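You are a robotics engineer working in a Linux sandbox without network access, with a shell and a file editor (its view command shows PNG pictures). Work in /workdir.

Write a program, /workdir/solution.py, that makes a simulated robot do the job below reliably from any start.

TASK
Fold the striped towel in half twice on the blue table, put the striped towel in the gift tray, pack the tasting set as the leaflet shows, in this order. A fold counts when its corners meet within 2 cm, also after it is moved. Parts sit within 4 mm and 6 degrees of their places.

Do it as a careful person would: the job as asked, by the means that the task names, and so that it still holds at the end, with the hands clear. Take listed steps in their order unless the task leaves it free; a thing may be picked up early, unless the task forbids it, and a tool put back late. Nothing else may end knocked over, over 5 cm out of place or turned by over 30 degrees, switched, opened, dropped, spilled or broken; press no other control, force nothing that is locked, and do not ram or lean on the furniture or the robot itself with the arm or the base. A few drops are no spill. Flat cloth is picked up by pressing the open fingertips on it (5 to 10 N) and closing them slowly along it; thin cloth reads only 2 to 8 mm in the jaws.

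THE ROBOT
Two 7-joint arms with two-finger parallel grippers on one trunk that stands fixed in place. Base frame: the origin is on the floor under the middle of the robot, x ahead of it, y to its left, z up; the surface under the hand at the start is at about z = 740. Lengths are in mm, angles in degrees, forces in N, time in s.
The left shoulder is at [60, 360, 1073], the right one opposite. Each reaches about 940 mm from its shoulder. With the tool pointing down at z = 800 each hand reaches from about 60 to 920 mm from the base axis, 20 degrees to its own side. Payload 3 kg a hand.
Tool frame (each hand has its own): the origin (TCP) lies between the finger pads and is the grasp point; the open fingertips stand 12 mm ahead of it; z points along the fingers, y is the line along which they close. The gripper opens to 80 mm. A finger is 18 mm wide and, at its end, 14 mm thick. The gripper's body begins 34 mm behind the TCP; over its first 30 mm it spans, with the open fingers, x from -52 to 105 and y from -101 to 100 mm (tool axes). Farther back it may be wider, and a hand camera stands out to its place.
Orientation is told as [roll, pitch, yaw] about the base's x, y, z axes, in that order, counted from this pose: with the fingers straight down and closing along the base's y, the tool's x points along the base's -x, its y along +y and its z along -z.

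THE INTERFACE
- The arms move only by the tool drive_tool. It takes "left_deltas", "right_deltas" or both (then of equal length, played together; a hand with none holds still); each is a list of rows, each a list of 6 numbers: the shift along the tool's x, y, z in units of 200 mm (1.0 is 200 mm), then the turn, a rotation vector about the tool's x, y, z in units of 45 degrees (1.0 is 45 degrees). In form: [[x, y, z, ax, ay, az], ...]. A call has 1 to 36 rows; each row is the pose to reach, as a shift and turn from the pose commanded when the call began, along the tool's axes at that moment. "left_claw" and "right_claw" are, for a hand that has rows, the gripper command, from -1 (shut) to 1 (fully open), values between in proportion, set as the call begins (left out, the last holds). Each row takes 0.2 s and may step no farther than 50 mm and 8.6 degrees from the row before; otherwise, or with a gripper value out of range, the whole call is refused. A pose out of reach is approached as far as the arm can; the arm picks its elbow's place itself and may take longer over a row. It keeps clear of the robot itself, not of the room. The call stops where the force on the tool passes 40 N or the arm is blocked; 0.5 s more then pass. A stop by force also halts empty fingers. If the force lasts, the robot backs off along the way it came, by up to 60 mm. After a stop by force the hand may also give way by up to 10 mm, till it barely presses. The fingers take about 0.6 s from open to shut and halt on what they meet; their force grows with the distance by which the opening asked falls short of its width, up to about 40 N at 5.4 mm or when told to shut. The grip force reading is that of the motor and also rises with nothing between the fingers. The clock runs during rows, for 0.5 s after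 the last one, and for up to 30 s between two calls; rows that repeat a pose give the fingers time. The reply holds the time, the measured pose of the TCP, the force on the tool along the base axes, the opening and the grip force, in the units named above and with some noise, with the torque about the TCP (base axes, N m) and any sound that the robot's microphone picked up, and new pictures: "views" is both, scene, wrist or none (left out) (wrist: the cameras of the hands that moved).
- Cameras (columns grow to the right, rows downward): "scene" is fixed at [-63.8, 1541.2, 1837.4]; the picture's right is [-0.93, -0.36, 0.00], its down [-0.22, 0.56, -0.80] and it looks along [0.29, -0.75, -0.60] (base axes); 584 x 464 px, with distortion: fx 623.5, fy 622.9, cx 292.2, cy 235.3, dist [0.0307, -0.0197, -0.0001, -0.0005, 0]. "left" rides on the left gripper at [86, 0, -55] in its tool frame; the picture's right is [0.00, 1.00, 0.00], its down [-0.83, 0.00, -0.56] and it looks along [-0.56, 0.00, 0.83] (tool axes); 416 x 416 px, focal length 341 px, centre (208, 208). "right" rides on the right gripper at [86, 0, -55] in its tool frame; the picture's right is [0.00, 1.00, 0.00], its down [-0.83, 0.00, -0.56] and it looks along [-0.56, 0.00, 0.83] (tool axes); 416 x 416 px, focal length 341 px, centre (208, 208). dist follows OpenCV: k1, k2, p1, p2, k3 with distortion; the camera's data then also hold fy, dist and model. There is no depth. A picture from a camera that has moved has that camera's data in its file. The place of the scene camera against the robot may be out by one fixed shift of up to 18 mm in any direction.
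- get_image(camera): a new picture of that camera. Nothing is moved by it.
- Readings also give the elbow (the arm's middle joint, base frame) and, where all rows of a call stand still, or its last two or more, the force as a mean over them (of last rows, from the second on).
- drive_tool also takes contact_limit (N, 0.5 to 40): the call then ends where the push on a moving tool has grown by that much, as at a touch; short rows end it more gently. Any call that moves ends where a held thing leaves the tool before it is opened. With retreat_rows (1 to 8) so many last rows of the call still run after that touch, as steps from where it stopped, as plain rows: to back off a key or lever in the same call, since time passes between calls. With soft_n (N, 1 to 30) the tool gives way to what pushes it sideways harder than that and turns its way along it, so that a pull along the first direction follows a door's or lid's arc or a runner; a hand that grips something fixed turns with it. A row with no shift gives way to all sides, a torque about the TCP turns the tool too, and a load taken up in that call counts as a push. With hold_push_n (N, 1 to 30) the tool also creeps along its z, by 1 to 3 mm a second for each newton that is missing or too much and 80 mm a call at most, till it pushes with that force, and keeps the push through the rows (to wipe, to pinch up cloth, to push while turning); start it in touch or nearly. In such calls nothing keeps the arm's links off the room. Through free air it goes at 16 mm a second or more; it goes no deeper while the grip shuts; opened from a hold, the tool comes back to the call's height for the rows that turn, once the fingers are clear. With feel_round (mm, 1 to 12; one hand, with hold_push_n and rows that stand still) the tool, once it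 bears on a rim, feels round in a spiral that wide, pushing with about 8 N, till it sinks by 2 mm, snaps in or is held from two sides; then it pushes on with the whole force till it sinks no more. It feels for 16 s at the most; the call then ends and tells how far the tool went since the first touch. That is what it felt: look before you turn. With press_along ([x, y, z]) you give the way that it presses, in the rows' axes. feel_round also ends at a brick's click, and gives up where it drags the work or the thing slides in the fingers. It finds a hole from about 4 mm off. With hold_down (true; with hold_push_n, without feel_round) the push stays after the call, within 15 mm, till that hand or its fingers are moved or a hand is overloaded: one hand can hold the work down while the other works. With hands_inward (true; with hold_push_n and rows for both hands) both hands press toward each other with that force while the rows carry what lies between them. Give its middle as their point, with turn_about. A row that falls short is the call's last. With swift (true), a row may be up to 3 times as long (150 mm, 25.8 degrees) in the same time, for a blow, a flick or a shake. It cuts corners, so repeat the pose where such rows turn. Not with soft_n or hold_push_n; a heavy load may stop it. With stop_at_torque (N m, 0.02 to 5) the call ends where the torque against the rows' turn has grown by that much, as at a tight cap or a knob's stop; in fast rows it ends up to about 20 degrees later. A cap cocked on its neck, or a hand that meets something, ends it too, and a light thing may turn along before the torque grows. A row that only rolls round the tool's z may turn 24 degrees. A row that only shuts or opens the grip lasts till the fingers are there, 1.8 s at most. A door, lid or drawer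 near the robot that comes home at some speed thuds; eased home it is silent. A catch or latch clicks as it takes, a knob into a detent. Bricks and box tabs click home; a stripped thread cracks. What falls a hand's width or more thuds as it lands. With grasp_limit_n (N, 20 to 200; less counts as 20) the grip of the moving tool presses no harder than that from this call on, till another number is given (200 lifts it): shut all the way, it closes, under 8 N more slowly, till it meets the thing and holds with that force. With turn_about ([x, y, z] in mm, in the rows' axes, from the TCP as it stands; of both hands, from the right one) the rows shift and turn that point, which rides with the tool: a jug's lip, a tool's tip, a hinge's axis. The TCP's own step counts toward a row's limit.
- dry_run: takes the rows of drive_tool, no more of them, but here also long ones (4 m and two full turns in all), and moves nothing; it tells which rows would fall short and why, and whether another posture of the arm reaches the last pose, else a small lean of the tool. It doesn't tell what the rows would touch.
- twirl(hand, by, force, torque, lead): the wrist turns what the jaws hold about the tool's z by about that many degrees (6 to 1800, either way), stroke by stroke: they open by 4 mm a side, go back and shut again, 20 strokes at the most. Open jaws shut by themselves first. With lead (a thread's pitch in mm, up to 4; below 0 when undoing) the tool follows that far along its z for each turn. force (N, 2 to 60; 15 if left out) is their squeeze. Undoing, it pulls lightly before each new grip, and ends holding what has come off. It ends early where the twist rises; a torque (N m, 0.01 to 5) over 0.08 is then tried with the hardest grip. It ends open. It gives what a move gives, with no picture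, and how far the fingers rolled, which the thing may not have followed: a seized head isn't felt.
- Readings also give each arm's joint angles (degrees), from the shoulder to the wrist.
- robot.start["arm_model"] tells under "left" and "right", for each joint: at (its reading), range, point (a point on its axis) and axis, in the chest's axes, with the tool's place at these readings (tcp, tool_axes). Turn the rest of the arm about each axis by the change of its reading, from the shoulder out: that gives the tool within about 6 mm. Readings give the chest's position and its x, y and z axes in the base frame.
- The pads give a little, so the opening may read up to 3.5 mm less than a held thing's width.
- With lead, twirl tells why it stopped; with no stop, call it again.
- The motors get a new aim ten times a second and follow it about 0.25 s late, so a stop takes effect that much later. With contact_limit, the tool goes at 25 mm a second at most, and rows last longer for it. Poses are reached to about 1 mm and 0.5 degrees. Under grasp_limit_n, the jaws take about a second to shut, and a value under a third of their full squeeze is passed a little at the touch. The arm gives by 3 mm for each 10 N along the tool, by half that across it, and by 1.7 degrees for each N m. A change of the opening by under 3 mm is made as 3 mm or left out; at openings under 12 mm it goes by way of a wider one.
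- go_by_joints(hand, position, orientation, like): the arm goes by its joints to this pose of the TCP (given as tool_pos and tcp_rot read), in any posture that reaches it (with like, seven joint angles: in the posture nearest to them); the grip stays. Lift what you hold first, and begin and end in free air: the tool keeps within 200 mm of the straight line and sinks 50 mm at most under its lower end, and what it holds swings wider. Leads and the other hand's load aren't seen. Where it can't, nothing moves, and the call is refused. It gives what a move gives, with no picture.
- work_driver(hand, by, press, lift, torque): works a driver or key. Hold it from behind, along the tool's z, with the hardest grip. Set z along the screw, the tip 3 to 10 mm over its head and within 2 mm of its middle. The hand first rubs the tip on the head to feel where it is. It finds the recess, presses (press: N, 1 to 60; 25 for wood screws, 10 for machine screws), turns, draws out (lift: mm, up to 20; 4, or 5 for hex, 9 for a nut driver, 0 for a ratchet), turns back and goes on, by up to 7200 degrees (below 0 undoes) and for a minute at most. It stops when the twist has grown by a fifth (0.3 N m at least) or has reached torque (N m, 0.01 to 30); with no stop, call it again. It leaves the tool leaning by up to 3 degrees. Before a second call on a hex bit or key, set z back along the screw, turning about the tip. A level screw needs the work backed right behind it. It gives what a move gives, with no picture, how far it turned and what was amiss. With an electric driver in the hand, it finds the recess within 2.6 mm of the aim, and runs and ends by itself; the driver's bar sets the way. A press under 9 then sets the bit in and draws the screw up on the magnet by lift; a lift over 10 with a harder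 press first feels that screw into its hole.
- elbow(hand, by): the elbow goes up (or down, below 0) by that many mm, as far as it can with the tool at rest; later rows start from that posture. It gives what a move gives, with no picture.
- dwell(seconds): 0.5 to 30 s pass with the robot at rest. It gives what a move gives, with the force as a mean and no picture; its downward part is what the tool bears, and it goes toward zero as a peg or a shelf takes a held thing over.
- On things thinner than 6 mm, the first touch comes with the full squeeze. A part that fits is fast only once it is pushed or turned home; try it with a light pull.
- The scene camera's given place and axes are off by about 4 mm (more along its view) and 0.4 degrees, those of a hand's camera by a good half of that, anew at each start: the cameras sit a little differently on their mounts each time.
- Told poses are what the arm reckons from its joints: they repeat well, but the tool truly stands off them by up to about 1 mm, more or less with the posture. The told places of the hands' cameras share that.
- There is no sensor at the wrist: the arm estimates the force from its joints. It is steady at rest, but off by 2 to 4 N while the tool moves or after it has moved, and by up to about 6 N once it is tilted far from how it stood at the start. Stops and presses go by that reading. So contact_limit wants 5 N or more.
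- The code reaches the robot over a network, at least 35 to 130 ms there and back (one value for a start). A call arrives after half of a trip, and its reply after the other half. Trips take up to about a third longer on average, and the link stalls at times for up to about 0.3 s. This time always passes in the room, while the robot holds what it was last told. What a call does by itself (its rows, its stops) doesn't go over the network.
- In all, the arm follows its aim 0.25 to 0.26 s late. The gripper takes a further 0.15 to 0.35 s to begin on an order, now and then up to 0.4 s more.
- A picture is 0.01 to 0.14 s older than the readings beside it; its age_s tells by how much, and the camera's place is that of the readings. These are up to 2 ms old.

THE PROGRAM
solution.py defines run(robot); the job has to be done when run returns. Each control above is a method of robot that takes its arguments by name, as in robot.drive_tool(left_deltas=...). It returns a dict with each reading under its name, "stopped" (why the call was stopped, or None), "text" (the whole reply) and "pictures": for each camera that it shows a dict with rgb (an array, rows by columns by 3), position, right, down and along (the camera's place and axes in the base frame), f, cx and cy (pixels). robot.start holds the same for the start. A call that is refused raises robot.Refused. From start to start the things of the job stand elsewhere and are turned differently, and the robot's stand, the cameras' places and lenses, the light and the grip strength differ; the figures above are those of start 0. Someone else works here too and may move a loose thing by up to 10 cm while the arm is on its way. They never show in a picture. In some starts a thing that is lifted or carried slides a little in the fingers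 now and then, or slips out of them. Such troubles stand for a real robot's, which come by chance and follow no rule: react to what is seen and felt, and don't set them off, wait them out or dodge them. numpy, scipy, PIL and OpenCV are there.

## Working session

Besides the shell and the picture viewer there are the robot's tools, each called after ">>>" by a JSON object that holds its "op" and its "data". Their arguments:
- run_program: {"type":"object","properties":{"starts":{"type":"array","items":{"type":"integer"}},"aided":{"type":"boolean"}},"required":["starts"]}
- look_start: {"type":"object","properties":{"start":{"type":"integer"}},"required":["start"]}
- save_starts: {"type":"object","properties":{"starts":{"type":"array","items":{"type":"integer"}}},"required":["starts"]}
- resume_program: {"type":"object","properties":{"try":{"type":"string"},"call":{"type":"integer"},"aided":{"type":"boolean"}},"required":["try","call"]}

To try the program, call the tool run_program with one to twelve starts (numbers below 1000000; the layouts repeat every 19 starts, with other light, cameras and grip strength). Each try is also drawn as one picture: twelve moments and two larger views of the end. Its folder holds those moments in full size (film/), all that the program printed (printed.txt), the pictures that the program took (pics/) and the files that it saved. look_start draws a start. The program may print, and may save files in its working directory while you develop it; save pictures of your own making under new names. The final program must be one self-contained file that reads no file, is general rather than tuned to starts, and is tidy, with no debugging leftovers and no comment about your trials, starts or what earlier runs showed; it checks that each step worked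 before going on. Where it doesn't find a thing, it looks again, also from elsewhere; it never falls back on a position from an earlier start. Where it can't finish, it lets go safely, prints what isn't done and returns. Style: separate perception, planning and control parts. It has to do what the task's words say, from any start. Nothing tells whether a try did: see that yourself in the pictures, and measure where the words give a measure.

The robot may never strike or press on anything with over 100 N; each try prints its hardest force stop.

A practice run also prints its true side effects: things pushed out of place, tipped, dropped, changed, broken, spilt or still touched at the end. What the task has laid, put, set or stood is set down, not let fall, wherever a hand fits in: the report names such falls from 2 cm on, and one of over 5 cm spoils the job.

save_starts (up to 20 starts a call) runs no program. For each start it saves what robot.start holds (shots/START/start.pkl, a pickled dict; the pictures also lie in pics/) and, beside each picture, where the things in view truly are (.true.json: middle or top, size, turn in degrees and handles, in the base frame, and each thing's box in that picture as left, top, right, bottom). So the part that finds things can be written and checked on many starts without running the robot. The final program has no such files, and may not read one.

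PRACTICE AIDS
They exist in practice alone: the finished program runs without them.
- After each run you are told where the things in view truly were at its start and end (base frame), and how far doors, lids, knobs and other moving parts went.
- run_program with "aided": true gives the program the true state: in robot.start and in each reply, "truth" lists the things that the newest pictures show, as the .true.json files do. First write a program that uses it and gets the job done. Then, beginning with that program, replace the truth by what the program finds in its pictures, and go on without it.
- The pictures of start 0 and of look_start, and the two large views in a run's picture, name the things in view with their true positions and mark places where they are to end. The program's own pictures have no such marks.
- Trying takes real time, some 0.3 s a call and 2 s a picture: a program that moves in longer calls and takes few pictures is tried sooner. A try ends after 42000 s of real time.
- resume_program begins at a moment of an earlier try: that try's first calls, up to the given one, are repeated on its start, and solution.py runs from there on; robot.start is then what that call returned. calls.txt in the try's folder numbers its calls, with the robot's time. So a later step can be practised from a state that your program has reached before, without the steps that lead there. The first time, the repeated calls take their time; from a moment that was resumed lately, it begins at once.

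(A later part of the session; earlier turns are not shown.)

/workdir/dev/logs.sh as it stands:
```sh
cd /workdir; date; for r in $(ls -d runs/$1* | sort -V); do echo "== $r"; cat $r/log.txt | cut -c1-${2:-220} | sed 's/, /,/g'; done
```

>>> {"op": "run_program", "data": {"starts": [8,27,46,65,84,103], "aided": true}}

```text
start 8: the program ran to its end; ended at 48 s after 18 calls; force stops 1, the hardest at 40 N; side effects: none; picture: runs/011_start8/film.png
truly, at the start (base frame, mm): striped towel middle [477.0, 18.0, 741.0], its own corners [[335.0, 219.0, 741.0], [324.0, -175.0, 742.0], [620.0, -184.0, 741.0], [632.0, 211.0, 741.0]], 100% lying open; blue table top [640.0, 10.0, 740.0], turned -90.0 degrees; gift tray top [589.0, -349.0, 745.0], turned 161.0 degrees; gift tray middle [578.0, -381.0, 752.0], turned 161.0 degrees; tea caddy middle [467.0, 522.0, 772.0], turned -82.0 degrees; tea caddy middle [739.0, 451.0, 772.0], turned 6.0 degrees; tasting cup middle [534.0, 423.0, 765.0], turned 84.0 degrees; cup infuser middle [724.0, 305.0, 760.0], turned 120.0 degrees; cup lid middle [366.0, 265.0, 752.0], turned -17.0 degrees; caddy lid middle [410.0, 359.0, 749.0], turned -104.0 degrees; caddy lid middle [563.0, 264.0, 749.0], turned -72.0 degrees; leaflet middle [864.0, 36.0, 873.0], turned -93.0 degrees; samples carton middle [875.0, -430.0, 805.0], turned -93.0 degrees
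truly, at the end (base frame, mm): striped towel middle [429.0, 146.0, 748.0], its own corners [[422.0, 297.0, 751.0], [261.0, 85.0, 738.0], [485.0, -52.0, 741.0], [387.0, 284.0, 744.0]], 45% lying open; blue table top [640.0, 10.0, 740.0], turned -90.0 degrees; gift tray top [589.0, -349.0, 745.0], turned 161.0 degrees; gift tray middle [578.0, -381.0, 752.0], turned 161.0 degrees; tea caddy middle [467.0, 522.0, 772.0], turned -82.0 degrees; tea caddy middle [739.0, 451.0, 772.0], turned 6.0 degrees; tasting cup middle [534.0, 423.0, 765.0], turned 84.0 degrees; cup infuser middle [724.0, 305.0, 760.0], turned 120.0 degrees; cup lid middle [363.0, 265.0, 752.0], turned -17.0 degrees; caddy lid middle [410.0, 359.0, 749.0], turned -104.0 degrees; caddy lid middle [563.0, 264.0, 749.0], turned -72.0 degrees; leaflet middle [864.0, 36.0, 873.0], turned -93.0 degrees

start 27: the program ran to its end; ended at 46 s after 18 calls; force stops 0; side effects: none; picture: runs/011_start27/film.png
truly, at the start (base frame, mm): striped towel middle [477.0, 18.0, 741.0], its own corners [[335.0, 219.0, 741.0], [324.0, -175.0, 742.0], [620.0, -184.0, 741.0], [632.0, 211.0, 741.0]], 100% lying open; blue table top [640.0, 10.0, 740.0], turned -90.0 degrees; gift tray top [589.0, -349.0, 745.0], turned 161.0 degrees; gift tray middle [578.0, -381.0, 752.0], turned 161.0 degrees; tea caddy middle [467.0, 522.0, 772.0], turned -82.0 degrees; tea caddy middle [739.0, 451.0, 772.0], turned 6.0 degrees; tasting cup middle [534.0, 423.0, 765.0], turned 84.0 degrees; cup infuser middle [724.0, 305.0, 760.0], turned 120.0 degrees; cup lid middle [366.0, 265.0, 752.0], turned -17.0 degrees; caddy lid middle [410.0, 359.0, 749.0], turned -104.0 degrees; caddy lid middle [563.0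, 264.0, 749.0], turned -72.0 degrees; leaflet middle [864.0, 36.0, 873.0], turned -93.0 degrees
truly, at the end (base frame, mm): striped towel middle [484.0, 52.0, 751.0], its own corners [[455.0, 129.0, 761.0], [441.0, 169.0, 743.0], [417.0, 136.0, 742.0], [482.0, -55.0, 753.0]], 21% lying open; blue table top [640.0, 10.0, 740.0], turned -90.0 degrees; gift tray top [589.0, -349.0, 745.0], turned 161.0 degrees; gift tray middle [578.0, -381.0, 752.0], turned 161.0 degrees; tea caddy middle [467.0, 522.0, 772.0], turned -82.0 degrees; tea caddy middle [739.0, 451.0, 772.0], turned 6.0 degrees; tasting cup middle [534.0, 423.0, 765.0], turned 84.0 degrees; cup infuser middle [724.0, 305.0, 760.0], turned 120.0 degrees; cup lid middle [366.0, 265.0, 752.0], turned -17.0 degrees; caddy lid middle [410.0, 359.0, 749.0], turned -104.0 degrees; caddy lid middle [563.0, 264.0, 749.0], turned -72.0 degrees; leaflet middle [864.0, 36.0, 873.0], turned -93.0 degrees

start 46: the program ran to its end; ended at 47 s after 15 calls; force stops 1, the hardest at 40 N; side effects: set tray is still touched; picture: runs/011_start46/film.png
truly, at the start (base frame, mm): striped towel middle [477.0, 18.0, 741.0], its own corners [[335.0, 219.0, 741.0], [324.0, -175.0, 742.0], [620.0, -184.0, 741.0], [632.0, 211.0, 741.0]], 100% lying open; blue table top [640.0, 10.0, 740.0], turned -90.0 degrees; gift tray top [589.0, -349.0, 745.0], turned 161.0 degrees; gift tray middle [578.0, -381.0, 752.0], turned 161.0 degrees; tea caddy middle [467.0, 522.0, 772.0], turned -82.0 degrees; tea caddy middle [739.0, 451.0, 772.0], turned 6.0 degrees; tasting cup middle [534.0, 423.0, 765.0], turned 84.0 degrees; cup infuser middle [724.0, 305.0, 760.0], turned 120.0 degrees; cup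 lid middle [366.0, 265.0, 752.0], turned -17.0 degrees; caddy lid middle [410.0, 359.0, 749.0], turned -104.0 degrees; caddy lid middle [563.0, 264.0, 749.0], turned -72.0 degrees; samples carton middle [875.0, -430.0, 805.0], turned -93.0 degrees; leaflet middle [864.0, 36.0, 873.0], turned -93.0 degrees
truly, at the end (base frame, mm): striped towel middle [472.0, 18.0, 741.0], its own corners [[329.0, 218.0, 741.0], [320.0, -174.0, 741.0], [615.0, -186.0, 741.0], [626.0, 213.0, 741.0]], 99% lying open; gift tray top [589.0, -346.0, 745.0], turned 161.0 degrees; gift tray middle [578.0, -379.0, 752.0], turned 161.0 degrees; tea caddy middle [467.0, 522.0, 772.0], turned -82.0 degrees; tea caddy middle [739.0, 451.0, 772.0], turned 6.0 degrees; tasting cup middle [534.0, 423.0, 765.0], turned 84.0 degrees; cup infuser middle [724.0, 305.0, 760.0], turned 120.0 degrees; cup lid middle [366.0, 265.0, 752.0], turned -17.0 degrees; caddy lid middle [410.0, 359.0, 749.0], turned -104.0 degrees; caddy lid middle [563.0, 264.0, 749.0], turned -72.0 degrees; samples carton middle [875.0, -430.0, 805.0], turned -93.0 degrees; leaflet middle [864.0, 36.0, 873.0], turned -93.0 degrees

start 65: the program ran to its end; ended at 50 s after 21 calls; force stops 0; side effects: none; picture: runs/011_start65/film.png
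truly, at the start (base frame, mm): striped towel middle [477.0, 18.0, 741.0], its own corners [[335.0, 219.0, 741.0], [324.0, -175.0, 742.0], [620.0, -184.0, 741.0], [632.0, 211.0, 741.0]], 100% lying open; blue table top [640.0, 10.0, 740.0], turned -90.0 degrees; gift tray top [589.0, -349.0, 745.0], turned 161.0 degrees; gift tray middle [578.0, -381.0, 752.0], turned 161.0 degrees; tea caddy middle [467.0, 522.0, 772.0], turned -82.0 degrees; tea caddy middle [739.0, 451.0, 772.0], turned 6.0 degrees; tasting cup middle [534.0, 423.0, 765.0], turned 84.0 degrees; cup infuser middle [724.0, 305.0, 760.0], turned 120.0 degrees; cup lid middle [366.0, 265.0, 752.0], turned -17.0 degrees; caddy lid middle [410.0, 359.0, 749.0], turned -104.0 degrees; caddy lid middle [563.0, 264.0, 749.0], turned -72.0 degrees; leaflet middle [864.0, 36.0, 873.0], turned -93.0 degrees
truly, at the end (base frame, mm): striped towel middle [474.0, 71.0, 744.0], its own corners [[428.0, 171.0, 749.0], [418.0, 153.0, 741.0], [407.0, 175.0, 741.0], [441.0, 167.0, 744.0]], 27% lying open; blue table top [640.0, 10.0, 740.0], turned -90.0 degrees; gift tray top [589.0, -349.0, 745.0], turned 161.0 degrees; gift tray middle [578.0, -381.0, 752.0], turned 161.0 degrees; tea caddy middle [739.0, 451.0, 772.0], turned 6.0 degrees; tasting cup middle [534.0, 423.0, 765.0], turned 84.0 degrees; cup infuser middle [724.0, 305.0, 760.0], turned 120.0 degrees; cup lid middle [366.0, 265.0, 752.0], turned -17.0 degrees; caddy lid middle [563.0, 264.0, 749.0], turned -72.0 degrees; leaflet middle [864.0, 36.0, 873.0], turned -93.0 degrees

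start 84: the program ran to its end; ended at 52 s after 18 calls; force stops 0; side effects: none; picture: runs/011_start84/film.png
truly, at the start (base frame, mm): striped towel middle [477.0, 18.0, 741.0], its own corners [[335.0, 219.0, 741.0], [324.0, -175.0, 742.0], [620.0, -184.0, 741.0], [632.0, 211.0, 741.0]], 100% lying open; blue table top [640.0, 10.0, 740.0], turned -90.0 degrees; gift tray top [589.0, -349.0, 745.0], turned 161.0 degrees; gift tray middle [578.0, -381.0, 752.0], turned 161.0 degrees; tea caddy middle [467.0, 522.0, 772.0], turned -82.0 degrees; tea caddy middle [739.0, 451.0, 772.0], turned 6.0 degrees; tasting cup middle [535.0, 423.0, 765.0], turned 84.0 degrees; cup infuser middle [724.0, 304.0, 760.0], turned 120.0 degrees; cup lid middle [366.0, 265.0, 752.0], turned -17.0 degrees; caddy lid middle [411.0, 358.0, 749.0], turned -104.0 degrees; caddy lid middle [563.0, 264.0, 749.0], turned -72.0 degrees
truly, at the end (base frame, mm): striped towel middle [494.0, 38.0, 751.0], its own corners [[456.0, 103.0, 748.0], [403.0, 136.0, 741.0], [462.0, 117.0, 741.0], [574.0, 27.0, 743.0]], 26% lying open; blue table top [640.0, 10.0, 740.0], turned -90.0 degrees; gift tray top [589.0, -349.0, 745.0], turned 161.0 degrees; gift tray middle [578.0, -381.0, 752.0], turned 161.0 degrees; tea caddy middle [467.0, 522.0, 772.0], turned -82.0 degrees; tea caddy middle [739.0, 451.0, 772.0], turned 6.0 degrees; tasting cup middle [535.0, 423.0, 765.0], turned 84.0 degrees; cup infuser middle [724.0, 304.0, 760.0], turned 120.0 degrees; cup lid middle [366.0, 265.0, 752.0], turned -17.0 degrees; caddy lid middle [411.0, 358.0, 749.0], turned -104.0 degrees; caddy lid middle [563.0, 264.0, 749.0], turned -72.0 degrees; leaflet middle [864.0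, 35.0, 873.0], turned -93.0 degrees

start 103: the program ran to its end; ended at 38 s after 14 calls; force stops 0; side effects: none; picture: runs/011_start103/film.png
truly, at the start (base frame, mm): striped towel middle [477.0, 18.0, 741.0], its own corners [[335.0, 219.0, 741.0], [324.0, -175.0, 742.0], [620.0, -184.0, 741.0], [632.0, 211.0, 741.0]], 100% lying open; blue table top [640.0, 10.0, 740.0], turned -90.0 degrees; gift tray top [589.0, -349.0, 745.0], turned 161.0 degrees; gift tray middle [578.0, -381.0, 752.0], turned 161.0 degrees; tea caddy middle [467.0, 522.0, 772.0], turned -82.0 degrees; tea caddy middle [739.0, 451.0, 772.0], turned 6.0 degrees; tasting cup middle [534.0, 423.0, 765.0], turned 84.0 degrees; cup infuser middle [724.0, 305.0, 760.0], turned 120.0 degrees; cup lid middle [366.0, 265.0, 752.0], turned -17.0 degrees; caddy lid middle [410.0, 359.0, 749.0], turned -104.0 degrees; caddy lid middle [563.0, 264.0, 749.0], turned -72.0 degrees; samples carton middle [875.0, -430.0, 805.0], turned -93.0 degrees
truly, at the end (base frame, mm): striped towel middle [427.0, -103.0, 751.0], its own corners [[273.0, -102.0, 743.0], [371.0, -178.0, 743.0], [343.0, -176.0, 741.0], [486.0, 51.0, 741.0]], 36% lying open; blue table top [640.0, 10.0, 740.0], turned -90.0 degrees; gift tray top [589.0, -349.0, 745.0], turned 161.0 degrees; gift tray middle [578.0, -381.0, 752.0], turned 161.0 degrees; tea caddy middle [467.0, 522.0, 772.0], turned -82.0 degrees; cup lid middle [366.0, 265.0, 752.0], turned -17.0 degrees; caddy lid middle [410.0, 359.0, 749.0], turned -104.0 degrees; caddy lid middle [563.0, 264.0, 749.0], turned -72.0 degrees
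```

```bash
cd /workdir; bash dev/logs.sh 011 400 | sed 's/np.float64//g;s/TOWEL//'
```

```text
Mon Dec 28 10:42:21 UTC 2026
== runs/011_start8
variant 0
press t 5.0 | l [353.0,198.2,754.7] Fz2.4 gap 35.8 gf 0.0 | r [343.0,-154.9,753.8] Fz13.7 gap 35.6 gf 0.1
STOPPED stopped in row 1 (left hand): the force on the tool passed its limit at 40 N (the readings are from after the stop); the commanded pose is now the measured one
pinch t 5.8 | l [353.6,197.8,754.6] Fz3.0 gap 19.6 gf 0.3 | r [342.5,-155.2,754.7] Fz0.6 gap 19.7 gf 0.1
  ([[338,220,741],[319,-173,741],[614,-188,741],[629,211,741]],747.0,0.99)
hang t 9.0 | l [364.1,198.2,1036.9] Fz0.0 gap 1.7 gf 35.0 | r [354.7,-155.9,1036.4] Fz1.0 gap 0.0 gf 21.0
  ([[364,222,1026],[241,85,700],[492,-48,741],[368,284,765]],1034.0,0.44)
look  ([[475,220,833],[262,89,743],[483,-54,741],[408,290,744]],841.0,0.45)
land  ([[427,295,755],[262,88,741],[483,-53,741],[394,282,751]],779.0,0.44)
up  ([[421,296,750],[261,85,738],[486,-51,741],[387,282,742]],778.0,0.45)
press t 27.4 | l [461.2,289.7,756.1] Fz10.2 gap 39.5 gf 0.0
pinch t 28.8 | l [467.2,271.5,756.9] Fz5.7 gap 0.0 gf 3.6
  ([[426,299,752],[261,85,738],[485,-52,741],[387,284,744]],778.0,0.45)
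hang t 32.6 | l [467.3,266.5,1127.9] Fz-1.1 gap 0.0 gf 3.2
  ([[422,297,751],[261,85,738],[485,-52,741],[387,284,744]],777.0,0.45)
look  ([[422,297,751],[261,85,738],[485,-52,741],[387,284,744]],777.0,0.45)
land  ([[422,297,751],[261,85,738],[485,-52,741],[387,284,744]],777.0,0.45)
up  ([[422,297,751],[261,85,738],[485,-52,741],[387,284,744]],777.0,0.45)
== runs/011_start27
variant 1
press t 5.0 | l [352.5,198.1,753.8] Fz14.7 gap 36.3 gf 0.7 | r [342.4,-155.1,754.1] Fz1.0 gap 35.6 gf 0.1
pinch t 7.8 | l [351.6,198.4,754.2] Fz0.4 gap 2.3 gf 38.9 | r [342.5,-155.2,753.7] Fz13.1 gap 2.0 gf 39.0
  ([[351,219,741],[331,-169,740],[596,-193,741],[620,206,741]],756.0,0.95)
hang t 11.0 | l [365.7,198.3,1035.2] Fz0.3 gap 2.3 gf 39.5 | r [355.2,-156.3,1035.8] Fz0.0 gap 2.0 gf 39.0
  ([[365,218,1022],[342,-168,1019],[373,-188,771],[379,209,753]],1037.0,0.13)
look  ([[477,214,830],[454,-172,825],[407,-194,742],[395,203,741]],844.0,0.49)
land  ([[416,202,750],[417,-187,746],[402,-191,742],[403,204,741]],765.0,0.46)
up  ([[386,197,741],[405,-189,743],[401,-191,741],[403,204,741]],756.0,0.5)
press t 27.5 | l [476.8,187.6,753.4] Fz4.2 gap 40.3 gf 0.1
pinch t 28.9 | l [477.4,166.9,753.7] Fz7.7 gap 10.6 gf 19.1
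  ([[398,195,744],[405,-189,743],[401,-192,741],[415,200,741]],765.0,0.48)
hang t 32.8 | l [476.8,162.9,1127.5] Fz-1.2 gap 9.9 gf 25.0
  ([[411,123,1101],[444,191,743],[419,142,742],[460,113,953]],1136.0,0.12)
look  ([[410,83,832],[447,165,743],[422,135,742],[476,-90,747]],864.0,0.23)
land  ([[459,132,763],[441,170,743],[417,136,741],[485,-42,758]],780.0,0.21)
up  ([[455,129,761],[441,169,743],[417,136,742],[482,-55,753]],776.0,0.21)
== runs/011_start46
variant 2
press t 4.9 | l [353.0,198.1,754.0] Fz8.8 gap 35.9 gf 0.0 | r [342.9,-155.0,753.9] Fz5.6 gap 36.1 gf 0.2
STOPPED stopped in row 1 (left hand): the force on the tool passed its limit at 40 N (the readings are from after the stop); the commanded pose is now the measured one
pinch t 5.9 | l [353.7,197.5,754.1] Fz0.7 gap 22.7 gf 0.1 | r [342.9,-154.2,754.9] Fz-0.9 gap 16.6 gf 0.0
  ([[337,220,741],[320,-172,741],[615,-188,741],[632,210,741]],745.0,1.0)
hang t 9.1 | l [363.9,198.9,1036.3] Fz-0.8 gap 0.0 gf 23.2 | r [354.9,-155.6,1035.8] Fz-0.4 gap 0.0 gf 9.0
  ([[329,218,741],[320,-174,741],[615,-186,741],[626,213,741]],743.0,0.99)
look  ([[329,218,741],[320,-174,741],[615,-186,741],[626,213,741]],743.0,0.99)
land  ([[329,218,741],[320,-174,741],[615,-186,741],[626,213,741]],743.0,0.99)
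up  ([[329,218,741],[320,-174,741],[615,-186,741],[626,213,741]],743.0,0.99)
press t 27.9 | l [698.8,189.6,753.5] Fz-0.4 gap 50.4 gf 0.1
pinch t 29.3 | l [697.7,164.9,752.7] Fz0.0 gap 0.0 gf 22.6
  ([[329,218,741],[320,-174,741],[615,-186,741],[626,213,741]],743.0,0.99)
hang t 33.1 | l [698.3,172.4,1120.7] Fz-1.2 gap 0.0 gf 23.3
  ([[329,218,741],[320,-174,741],[615,-186,741],[626,213,741]],743.0,0.99)
look  ([[329,218,741],[320,-174,741],[615,-186,741],[626,213,741]],743.0,0.99)
SHORT left [ 539. -221.  769.] [ 538.9 -223.4  776.4] ['left_joint angles: [45.5,60.4,7.5,68.6,-8.2,51.2,52.8]','right_joint angles: [-4.2,-21.5,-1.7,152.8,-0.9,48.5,-5.3]']
== runs/011_start65
variant 3
press t 5.0 | l [351.9,183.6,753.7] Fz-0.8 gap 35.7 gf 0.4 | r [342.9,-140.6,754.4] Fz1.5 gap 35.7 gf 0.0
pinch t 7.6 | l [351.7,183.7,753.8] Fz0.0 gap 2.4 gf 36.8 | r [343.1,-140.7,754.0] Fz9.7 gap 2.4 gf 34.4
  ([[348,217,741],[334,-173,741],[606,-189,741],[623,210,741]],756.0,0.94)
hang t 10.7 | l [364.5,182.3,1034.8] Fz-2.3 gap 2.4 gf 37.1 | r [355.0,-140.3,1034.9] Fz-1.1 gap 2.4 gf 34.1
  ([[364,217,1022],[350,-175,1022],[366,-179,752],[383,219,753]],1037.0,0.1)
look  ([[476,214,830],[462,-178,830],[382,-178,742],[394,219,741]],844.0,0.52)
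land  ([[412,217,750],[397,-177,751],[376,-178,742],[388,219,741]],765.0,0.51)
up  ([[397,215,744],[385,-175,744],[376,-178,742],[388,219,741]],757.0,0.52)
press t 27.4 | l [460.8,200.8,753.1] Fz6.1 gap 40.1 gf 0.1
pinch t 28.6 | l [461.0,195.5,753.2] Fz4.3 gap 29.2 gf 0.2
pinch t 30.0 | l [461.2,190.8,753.6] Fz4.0 gap 19.7 gf 0.0
pinch t 31.5 | l [461.1,185.2,753.7] Fz6.4 gap 10.2 gf 8.0
pinch t 33.1 | l [461.1,180.3,753.7] Fz10.0 gap 7.8 gf 28.3
  ([[411,213,743],[385,-173,744],[376,-177,742],[401,216,741]],764.0,0.49)
hang t 36.9 | l [459.7,178.5,1126.5] Fz-3.1 gap 7.1 gf 29.3
  ([[406,212,1119],[427,183,741],[423,185,741],[436,224,1094]],1130.0,0.06)
look  ([[408,97,842],[420,152,741],[409,173,741],[433,102,818]],860.0,0.28)
land  ([[440,167,746],[418,153,741],[407,175,741],[450,160,744]],773.0,0.26)
up  ([[428,171,749],[418,153,741],[407,175,741],[441,167,744]],762.0,0.27)
== runs/011_start84
variant 4
press t 4.9 | l [352.1,183.5,753.7] Fz4.2 gap 36.4 gf 0.2 | r [343.3,-140.5,754.2] Fz3.7 gap 35.9 gf 0.0
pinch t 8.1 | l [351.3,183.8,753.5] Fz4.6 gap 2.5 gf 25.7 | r [342.9,-140.1,754.1] Fz23.4 gap 2.2 gf 26.1
  ([[342,213,742],[332,-167,741],[594,-193,741],[617,205,741]],756.0,0.94)
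hang t 11.2 | l [365.6,182.6,1035.4] Fz-0.2 gap 2.5 gf 25.3 | r [355.7,-140.6,1035.1] Fz-1.9 gap 2.2 gf 26.0
  ([[356,212,1024],[345,-164,1011],[369,-189,771],[355,208,753]],1037.0,0.14)
look  ([[469,210,831],[457,-168,819],[406,-194,742],[394,204,741]],844.0,0.49)
land  ([[406,197,751],[417,-185,743],[403,-195,742],[396,203,741]],765.0,0.48)
up  ([[394,196,745],[415,-187,743],[403,-195,741],[395,203,741]],758.0,0.49)
press t 27.9 | l [469.9,166.0,754.2] Fz17.7 gap 60.2 gf 0.2
pinch t 31.4 | l [469.4,165.4,754.7] Fz7.3 gap 10.4 gf 23.7
  ([[413,211,741],[412,-173,743],[403,-180,741],[419,210,743]],762.0,0.46)
hang t 34.9 | l [470.6,164.3,1105.2] Fz1.3 gap 10.3 gf 23.4
  ([[419,201,1052],[437,163,749],[461,158,742],[564,178,932]],1107.0,0.1)
look  ([[425,62,796],[410,136,741],[463,115,741],[572,4,741]],852.0,0.24)
land  ([[457,102,748],[407,135,741],[463,115,741],[574,27,743]],778.0,0.25)
up  ([[456,103,748],[403,136,741],[462,117,741],[574,27,743]],778.0,0.26)
== runs/011_start103
variant 5
press t 5.0 | l [352.3,182.8,753.7] Fz13.1 gap 35.9 gf 0.7 | r [342.4,-139.9,754.1] Fz4.8 gap 35.9 gf 0.1
pinch t 7.3 | l [352.2,183.3,753.8] Fz7.0 gap 0.0 gf 26.3 | r [343.5,-140.6,753.8] Fz6.1 gap 2.5 gf 34.1
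  ([[337,219,741],[333,-169,741],[605,-196,741],[634,202,741]],756.0,0.98)
hang t 10.4 | l [363.3,183.1,1036.6] Fz0.9 gap 0.0 gf 26.0 | r [354.6,-141.4,1035.6] Fz-1.2 gap 2.4 gf 34.4
  ([[197,-39,746],[345,-170,1023],[314,-180,757],[479,58,741]],1037.0,0.36)
look  ([[278,-102,744],[457,-174,830],[353,-182,741],[485,52,741]],844.0,0.36)
land  ([[271,-100,743],[366,-177,751],[332,-173,741],[486,49,741]],796.0,0.35)
up  ([[273,-102,743],[371,-178,743],[343,-176,741],[486,51,741]],795.0,0.36)
press t 28.7 | l [542.1,2.1,753.7] Fz5.4 gap 31.8 gf 0.1
pinch t 30.0 | l [533.0,-10.7,752.9] Fz5.7 gap 0.0 gf 0.8
  ([[273,-102,743],[371,-178,743],[343,-176,741],[486,51,741]],795.0,0.36)
hang t 33.8 | l [526.0,-21.4,1137.5] Fz0.0 gap 0.0 gf 0.1
  ([[273,-102,743],[371,-178,743],[343,-176,741],[486,51,741]],795.0,0.36)
SHORT left [ 467. -116.  861.] [ 402.8 -218.7  971.8] ['left_joint angles: [55.4,27.0,4.6,95.9,-2.3,57.1,28.6]','left hand out of reach,approached as far as the arm can: row 17 (row 17: the arm would meet the other arm; short by 18.0 mm and 0.0 degrees)','right_joint angles: [-9.9,-21.3,4.0,152.7,2.1,48.8,-7.9]']
```

```bash
cd /workdir; ls; ls runs; cat dev/base0.py; cat dev/e7.py; cat dev/mont.py; cat dev/logs.sh
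```

```text
dev
pics
runs
shots
solution.py
start0
tmp
002_start0
003_start0
005_start0
005_start19
005_start38
006_start0
006_start19
006_start38
008_start27
008_start46
008_start8
009_start27
009_start46
009_start8
010_start27
010_start46
010_start8
011_start103
011_start27
011_start46
011_start65
011_start8
011_start84
import numpy as np, pickle, cv2
from scipy.spatial.transform import Rotation as Rot
_LOG=open('log.txt','w')
def print(*a):
    _LOG.write(' '.join(str(x) for x in a)+'\n'); _LOG.flush()
R0=np.diag([-1.,1.,-1.])
def rpy(r,p,y): return Rot.from_euler('xyz',[r,p,y],degrees=True).as_matrix()@R0
class Bot:
    def __init__(s,robot):
        s.r=robot; s.last=robot.start; s.cmd={}; s.n=0; s.truth=robot.start.get('truth')
        for h in('left','right'): s.sync(h)
    def meas(s,h): return np.array(s.last[h+'_tool_pos'],float),rpy(*s.last[h+'_tcp_rot'])
    def sync(s,h): s.cmd[h]=s.meas(h)
    def path(s,h,wps,n=None,step=40,ang=7):
        p,R=s.cmd[h]; out=[]
        for i,(q,Q) in enumerate(wps):
            q=np.array(q,float); Q=R if Q is None else Q
            rv=Rot.from_matrix(R.T@Q).as_rotvec()
            k=n[i] if n else max(1,int(np.ceil(max(np.linalg.norm(q-p)/step,np.degrees(np.linalg.norm(rv))/ang))))
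            for j in range(1,k+1): out.append((p+(q-p)*j/k,R@Rot.from_rotvec(rv*j/k).as_matrix()))
            p,R=q,Q
        return out
    def rows(s,h,poses):
        p,R=s.cmd[h]
        return [list(map(float,np.r_[R.T@(q-p)/200,Rot.from_matrix(R.T@Q).as_rotvec()/(np.pi/4)])) for q,Q in poses]
    def play(s,P,claw=None,verbose=False,**kw):
        n=max(len(v) for v in P.values())
        P={h:v+[v[-1]]*(n-len(v)) for h,v in P.items()}
        for i in range(0,n,36):
            a={h+'_deltas':s.rows(h,v[i:i+36]) for h,v in P.items()}
            if claw: a.update({h+'_claw':float(c) for h,c in claw.items()})
            k=dict(kw)
            if i+36<n: k.pop('views',None)
            s.last=s.r.drive_tool(**a,**k)
            if s.last.get('truth') is not None: s.truth=s.last['truth']
            if verbose: print(s.last['text'])
            for h,v in P.items(): s.cmd[h]=v[min(i+35,n-1)]
            for h in P:
                if not s.last['stopped'] and 'hold_push_n' not in kw and np.linalg.norm(s.meas(h)[0]-s.cmd[h][0])>6:
                    print('SHORT',h,s.cmd[h][0].round(),s.meas(h)[0],[l for l in s.last['text'].split('\n') if l.split(':')[0] not in s.last or 'short' in l or 'angles' in l]); raise SystemExit
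            if s.last['stopped'] or 'hold_push_n' in kw:
                if s.last['stopped']: print('STOPPED',s.last['stopped'])
                for h in P: s.sync(h)
                if s.last['stopped']: break
        return s.last
    def go(s,step=40,ang=7,claw=None,hold=0,**kw):
        P={}
        for h in('left','right'):
            if h in kw:
                w=kw.pop(h); w=w if isinstance(w,list) else [w]
                P[h]=s.path(h,w,step=step,ang=ang); P[h]+=[P[h][-1]]*hold
        return s.play(P,claw=claw,**kw)
    def pic(s,c,name=None):
        r=s.r.get_image(camera=c)
        if r.get('truth') is not None: s.truth=r['truth']
        p=r['pictures'][c]
        if name: pickle.dump(dict(p,truth=r.get('truth')),open(name+'.pkl','wb'))
        return p
    def say(s,tag='',hands=('left','right')):
        l=s.last
        print(tag,'t',l['time'],*[f"| {h[0]} {l[h+'_tool_pos']} Fz{l[h+'_wrist_force'][2]} gap {l[h+'_finger_gap']} gf {l[h+'_finger_force']}" for h in hands])
def things(t):
    return t['things'] if isinstance(t,dict) else t
def find(t,name,key='centre'):
    return [o for o in things(t) if o['name']==name and key in o]
CAMP=np.array([86,0,-55.]); CAMA=np.array([-.5615,0,.8275])
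def lookat(target,d,yaw,pitch,roll=0):
    R=rpy(roll,pitch,yaw)
    return (np.array(target,float)-R@CAMA*d-R@CAMP,R)
def op(mm): return mm/40-1
def towel(b):
    t=find(b.truth,'striped towel')
    return t[0] if t else None
def tw(b,tag=''):
    t=towel(b); print(tag,'TOWEL',t and (np.array(t['own_corners']).astype(int).tolist(),t['top_z'],t['lies_open']))
def variant(robot):
    p=robot.start['left_tool_pos']; K={(571.2, 301.8): 0, (552.1, 285.9): 1, (553.1, 179.7): 2, (528.5, 224.3): 3, (517.3, 155.7): 4, (514.5, 186.3): 5, (593.7, 249.0): 6, (580.1, 316.7): 0, (612.8, 197.3): 1, (466.1, 217.5): 2, (612.8, 293.8): 3, (487.6, 249.3): 4, (500.3, 260.3): 5}
    return K[min(K,key=lambda k:np.hypot(k[0]-p[0],k[1]-p[1]))]
X=np.array([1.,0,0]); Y=np.array([0,1.,0]); H=('left','right')
def unit(v): v=np.array(v,float); return v/np.linalg.norm(v)
Z=np.array([0,0,1.])
def tilt(R,u,deg):
    "lean the hand's body toward u"
    return Rot.from_rotvec(np.cross(Z,u)*np.radians(deg)).as_matrix()@R
def rel(b,h,d,R=None): return (b.cmd[h][0]+np.array(d,float),b.cmd[h][1] if R is None else R)
def corners(b): return np.array(towel(b)['own_corners'])
def arc(R,s,p): return R*max(0,1-min(1,abs(s)/R)**p)**(1/p)
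def pinch(b,g,R,u,W,sweep,tl,steps=1,F=7,pics=False):
    "g: TCP at touch"
    hs=list(g); Rt={h:tilt(R[h],u,-tl) for h in hs}
    b.go(**{h:[(g[h]+Z*90,Rt[h]),(g[h]+Z*8,Rt[h])] for h in hs},claw={h:op(W) for h in hs})
    b.go(**{h:(g[h]-Z*1.0,Rt[h]) for h in hs},step=5,**({'views':'wrist'} if pics else {})); b.say('press',hs)
    for i in range(steps):
        w=W*(1-(i+1)/steps)
        P={h:b.path(h,[rel(b,h,u*sweep/steps)],n=[2 if steps==1 else 1]) for h in hs}
        if i==steps-1: P={h:v+[v[-1]]*2 for h,v in P.items()}
        b.play(P,claw={h:op(w) for h in hs},grasp_limit_n=30,hold_push_n=F,**({'views':'wrist'} if pics and i==steps-1 else {})); b.say('pinch',hs)
    tw(b)
def lay(b,R,u,L,held,xa,dstf,z0,k,zl,pics=False):
    "xa: where each hand's lane meets the wanted edge line; first half is laid along u"
    hs=list(R); free=L-held; up=lambda h,s,H:(np.r_[(xa[h]+u*s)[:2],z0+H],R[h])
    a={h:b.cmd[h][0] for h in hs}
    b.go(**{h:[(a[h]+Z*20,R[h]),up(h,-10,free*.6),up(h,-20,free+12)] for h in hs},step=30,hold=2,**({'views':'wrist'} if pics else {})); b.say('hang',hs); tw(b)
    rad=L/2-held-4
    b.go(**{h:[up(h,0,free-8),up(h,45,free-22),up(h,L/2+45,rad+25),up(h,L/2+15,rad-10)]+[up(h,L/2-2-s,arc(rad,s,1.45)) for s in np.linspace(10,rad-65,3)] for h in hs},step=20,**({'views':'wrist'} if pics else {})); tw(b,'look')
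    D=dstf()
    up=lambda h,s,H:(np.r_[(D[h]+u*s)[:2],z0+H],R[h])
    b.go(**{h:[up(h,L/2-2-s,arc(rad,s,1.45)) for s in rad-np.array([45,28,14])]+[up(h,held+k,zl)] for h in hs},step=15,**({'views':'wrist'} if pics else {})); tw(b,'land')
    b.go(**{h:b.cmd[h] for h in hs},claw={h:op(44) for h in hs})
    b.go(**{h:[rel(b,h,Z*110)] for h in hs},step=25,**({'views':'wrist'} if pics else {})); tw(b,'up')
def run(robot):
    b=Bot(robot); v=variant(robot); print('variant',v)
    NL,NR,FR,FL=corners(b); u=unit((FL+FR-NL-NR)*[1,1,0]); n=np.cross(Z,u); a=np.degrees(np.arctan2(u[1],u[0]))
    ins=[20,20,20,35,35,35][v]
    R={'left':rpy(0,0,a-90),'right':rpy(0,0,a+90)}
    e={'left':NL-n*ins,'right':NR+n*ins}
    pinch(b,{h:np.r_[(e[h]+u*18)[:2],753] for h in H},R,u,36,0,0)
    lay(b,R,u,297,25,{h:e[h]+u*50 for h in H},lambda:{'left':corners(b)[3]-n*ins,'right':corners(b)[2]+n*ins},753,-3,12,v==0)
    NL,NR,FR,FL=corners(b); u2=unit((FR-FL)*[1,1,0]); n2=np.cross(Z,u2); a=np.degrees(np.arctan2(n2[1],n2[0]))
    W,ov,sw,tl,st=[(40,-3,20,0,1),(40,-4,20,2,1),(50,-4,25,1.5,1),(40,-4,20,2,4),(60,8,0,0,1),(32,-4,16,3,1)][v]
    edge=FL+u2*min(0,(NL-FL)@u2)+n2*73
    R={'left':rpy(0,0,a)}
    b.go(left=(np.r_[edge[:2],880],R['left']),right=([450,-400,1000],rpy(0,0,0)))
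    pinch(b,{'left':np.r_[(edge+u2*(W/2+ov))[:2],754]},R,u2,W,sw,tl,st,pics=True)
    held=[32,32,42,32,55,24][v]
    lay(b,R,u2,395,held,{'left':edge+u2*60},lambda:{'left':(corners(b)[1]+corners(b)[2])/2+n2*73},755,-3,14,True)
    b.go(left=lookat(edge+u2*160,280,0,20),claw={'left':1},views='wrist')
import sys,glob,cv2,numpy as np,os
# usage: mont.py run pattern cols scale [flip] [range]
run=sorted(glob.glob('/workdir/runs/'+sys.argv[1]+'*'))[0]
fs=sorted(glob.glob(run+'/pics/'+sys.argv[2]+'.png'))
cols=int(sys.argv[3]); sc=float(sys.argv[4])
if len(sys.argv)>5: fs=eval('fs['+sys.argv[5]+']')
ims=[]
for f in fs:
    im=cv2.imread(f)
    if 'scene' not in f: im=im[::-1,::-1].copy()
    im=cv2.resize(im,(int(416*sc),int(416*sc)),interpolation=cv2.INTER_AREA if sc<1 else cv2.INTER_CUBIC)
    g=np.clip(110/ max(im.mean(),1),1,2.0); im=np.clip(im*g,0,255).astype(np.uint8)
    cv2.putText(im,os.path.basename(f)[:-4],(3,14),0,0.5,(0,255,255),1); ims.append(im)
while len(ims)%cols: ims.append(np.zeros_like(ims[0]))
cv2.imwrite('/workdir/tmp/a.png',np.vstack([np.hstack(ims[i:i+cols]) for i in range(0,len(ims),cols)]))
print(len(fs))
cd /workdir; date; for r in $(ls -d runs/$1* | sort -V); do echo "== $r"; cat $r/log.txt | cut -c1-${2:-220} | sed 's/, /,/g'; done
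```

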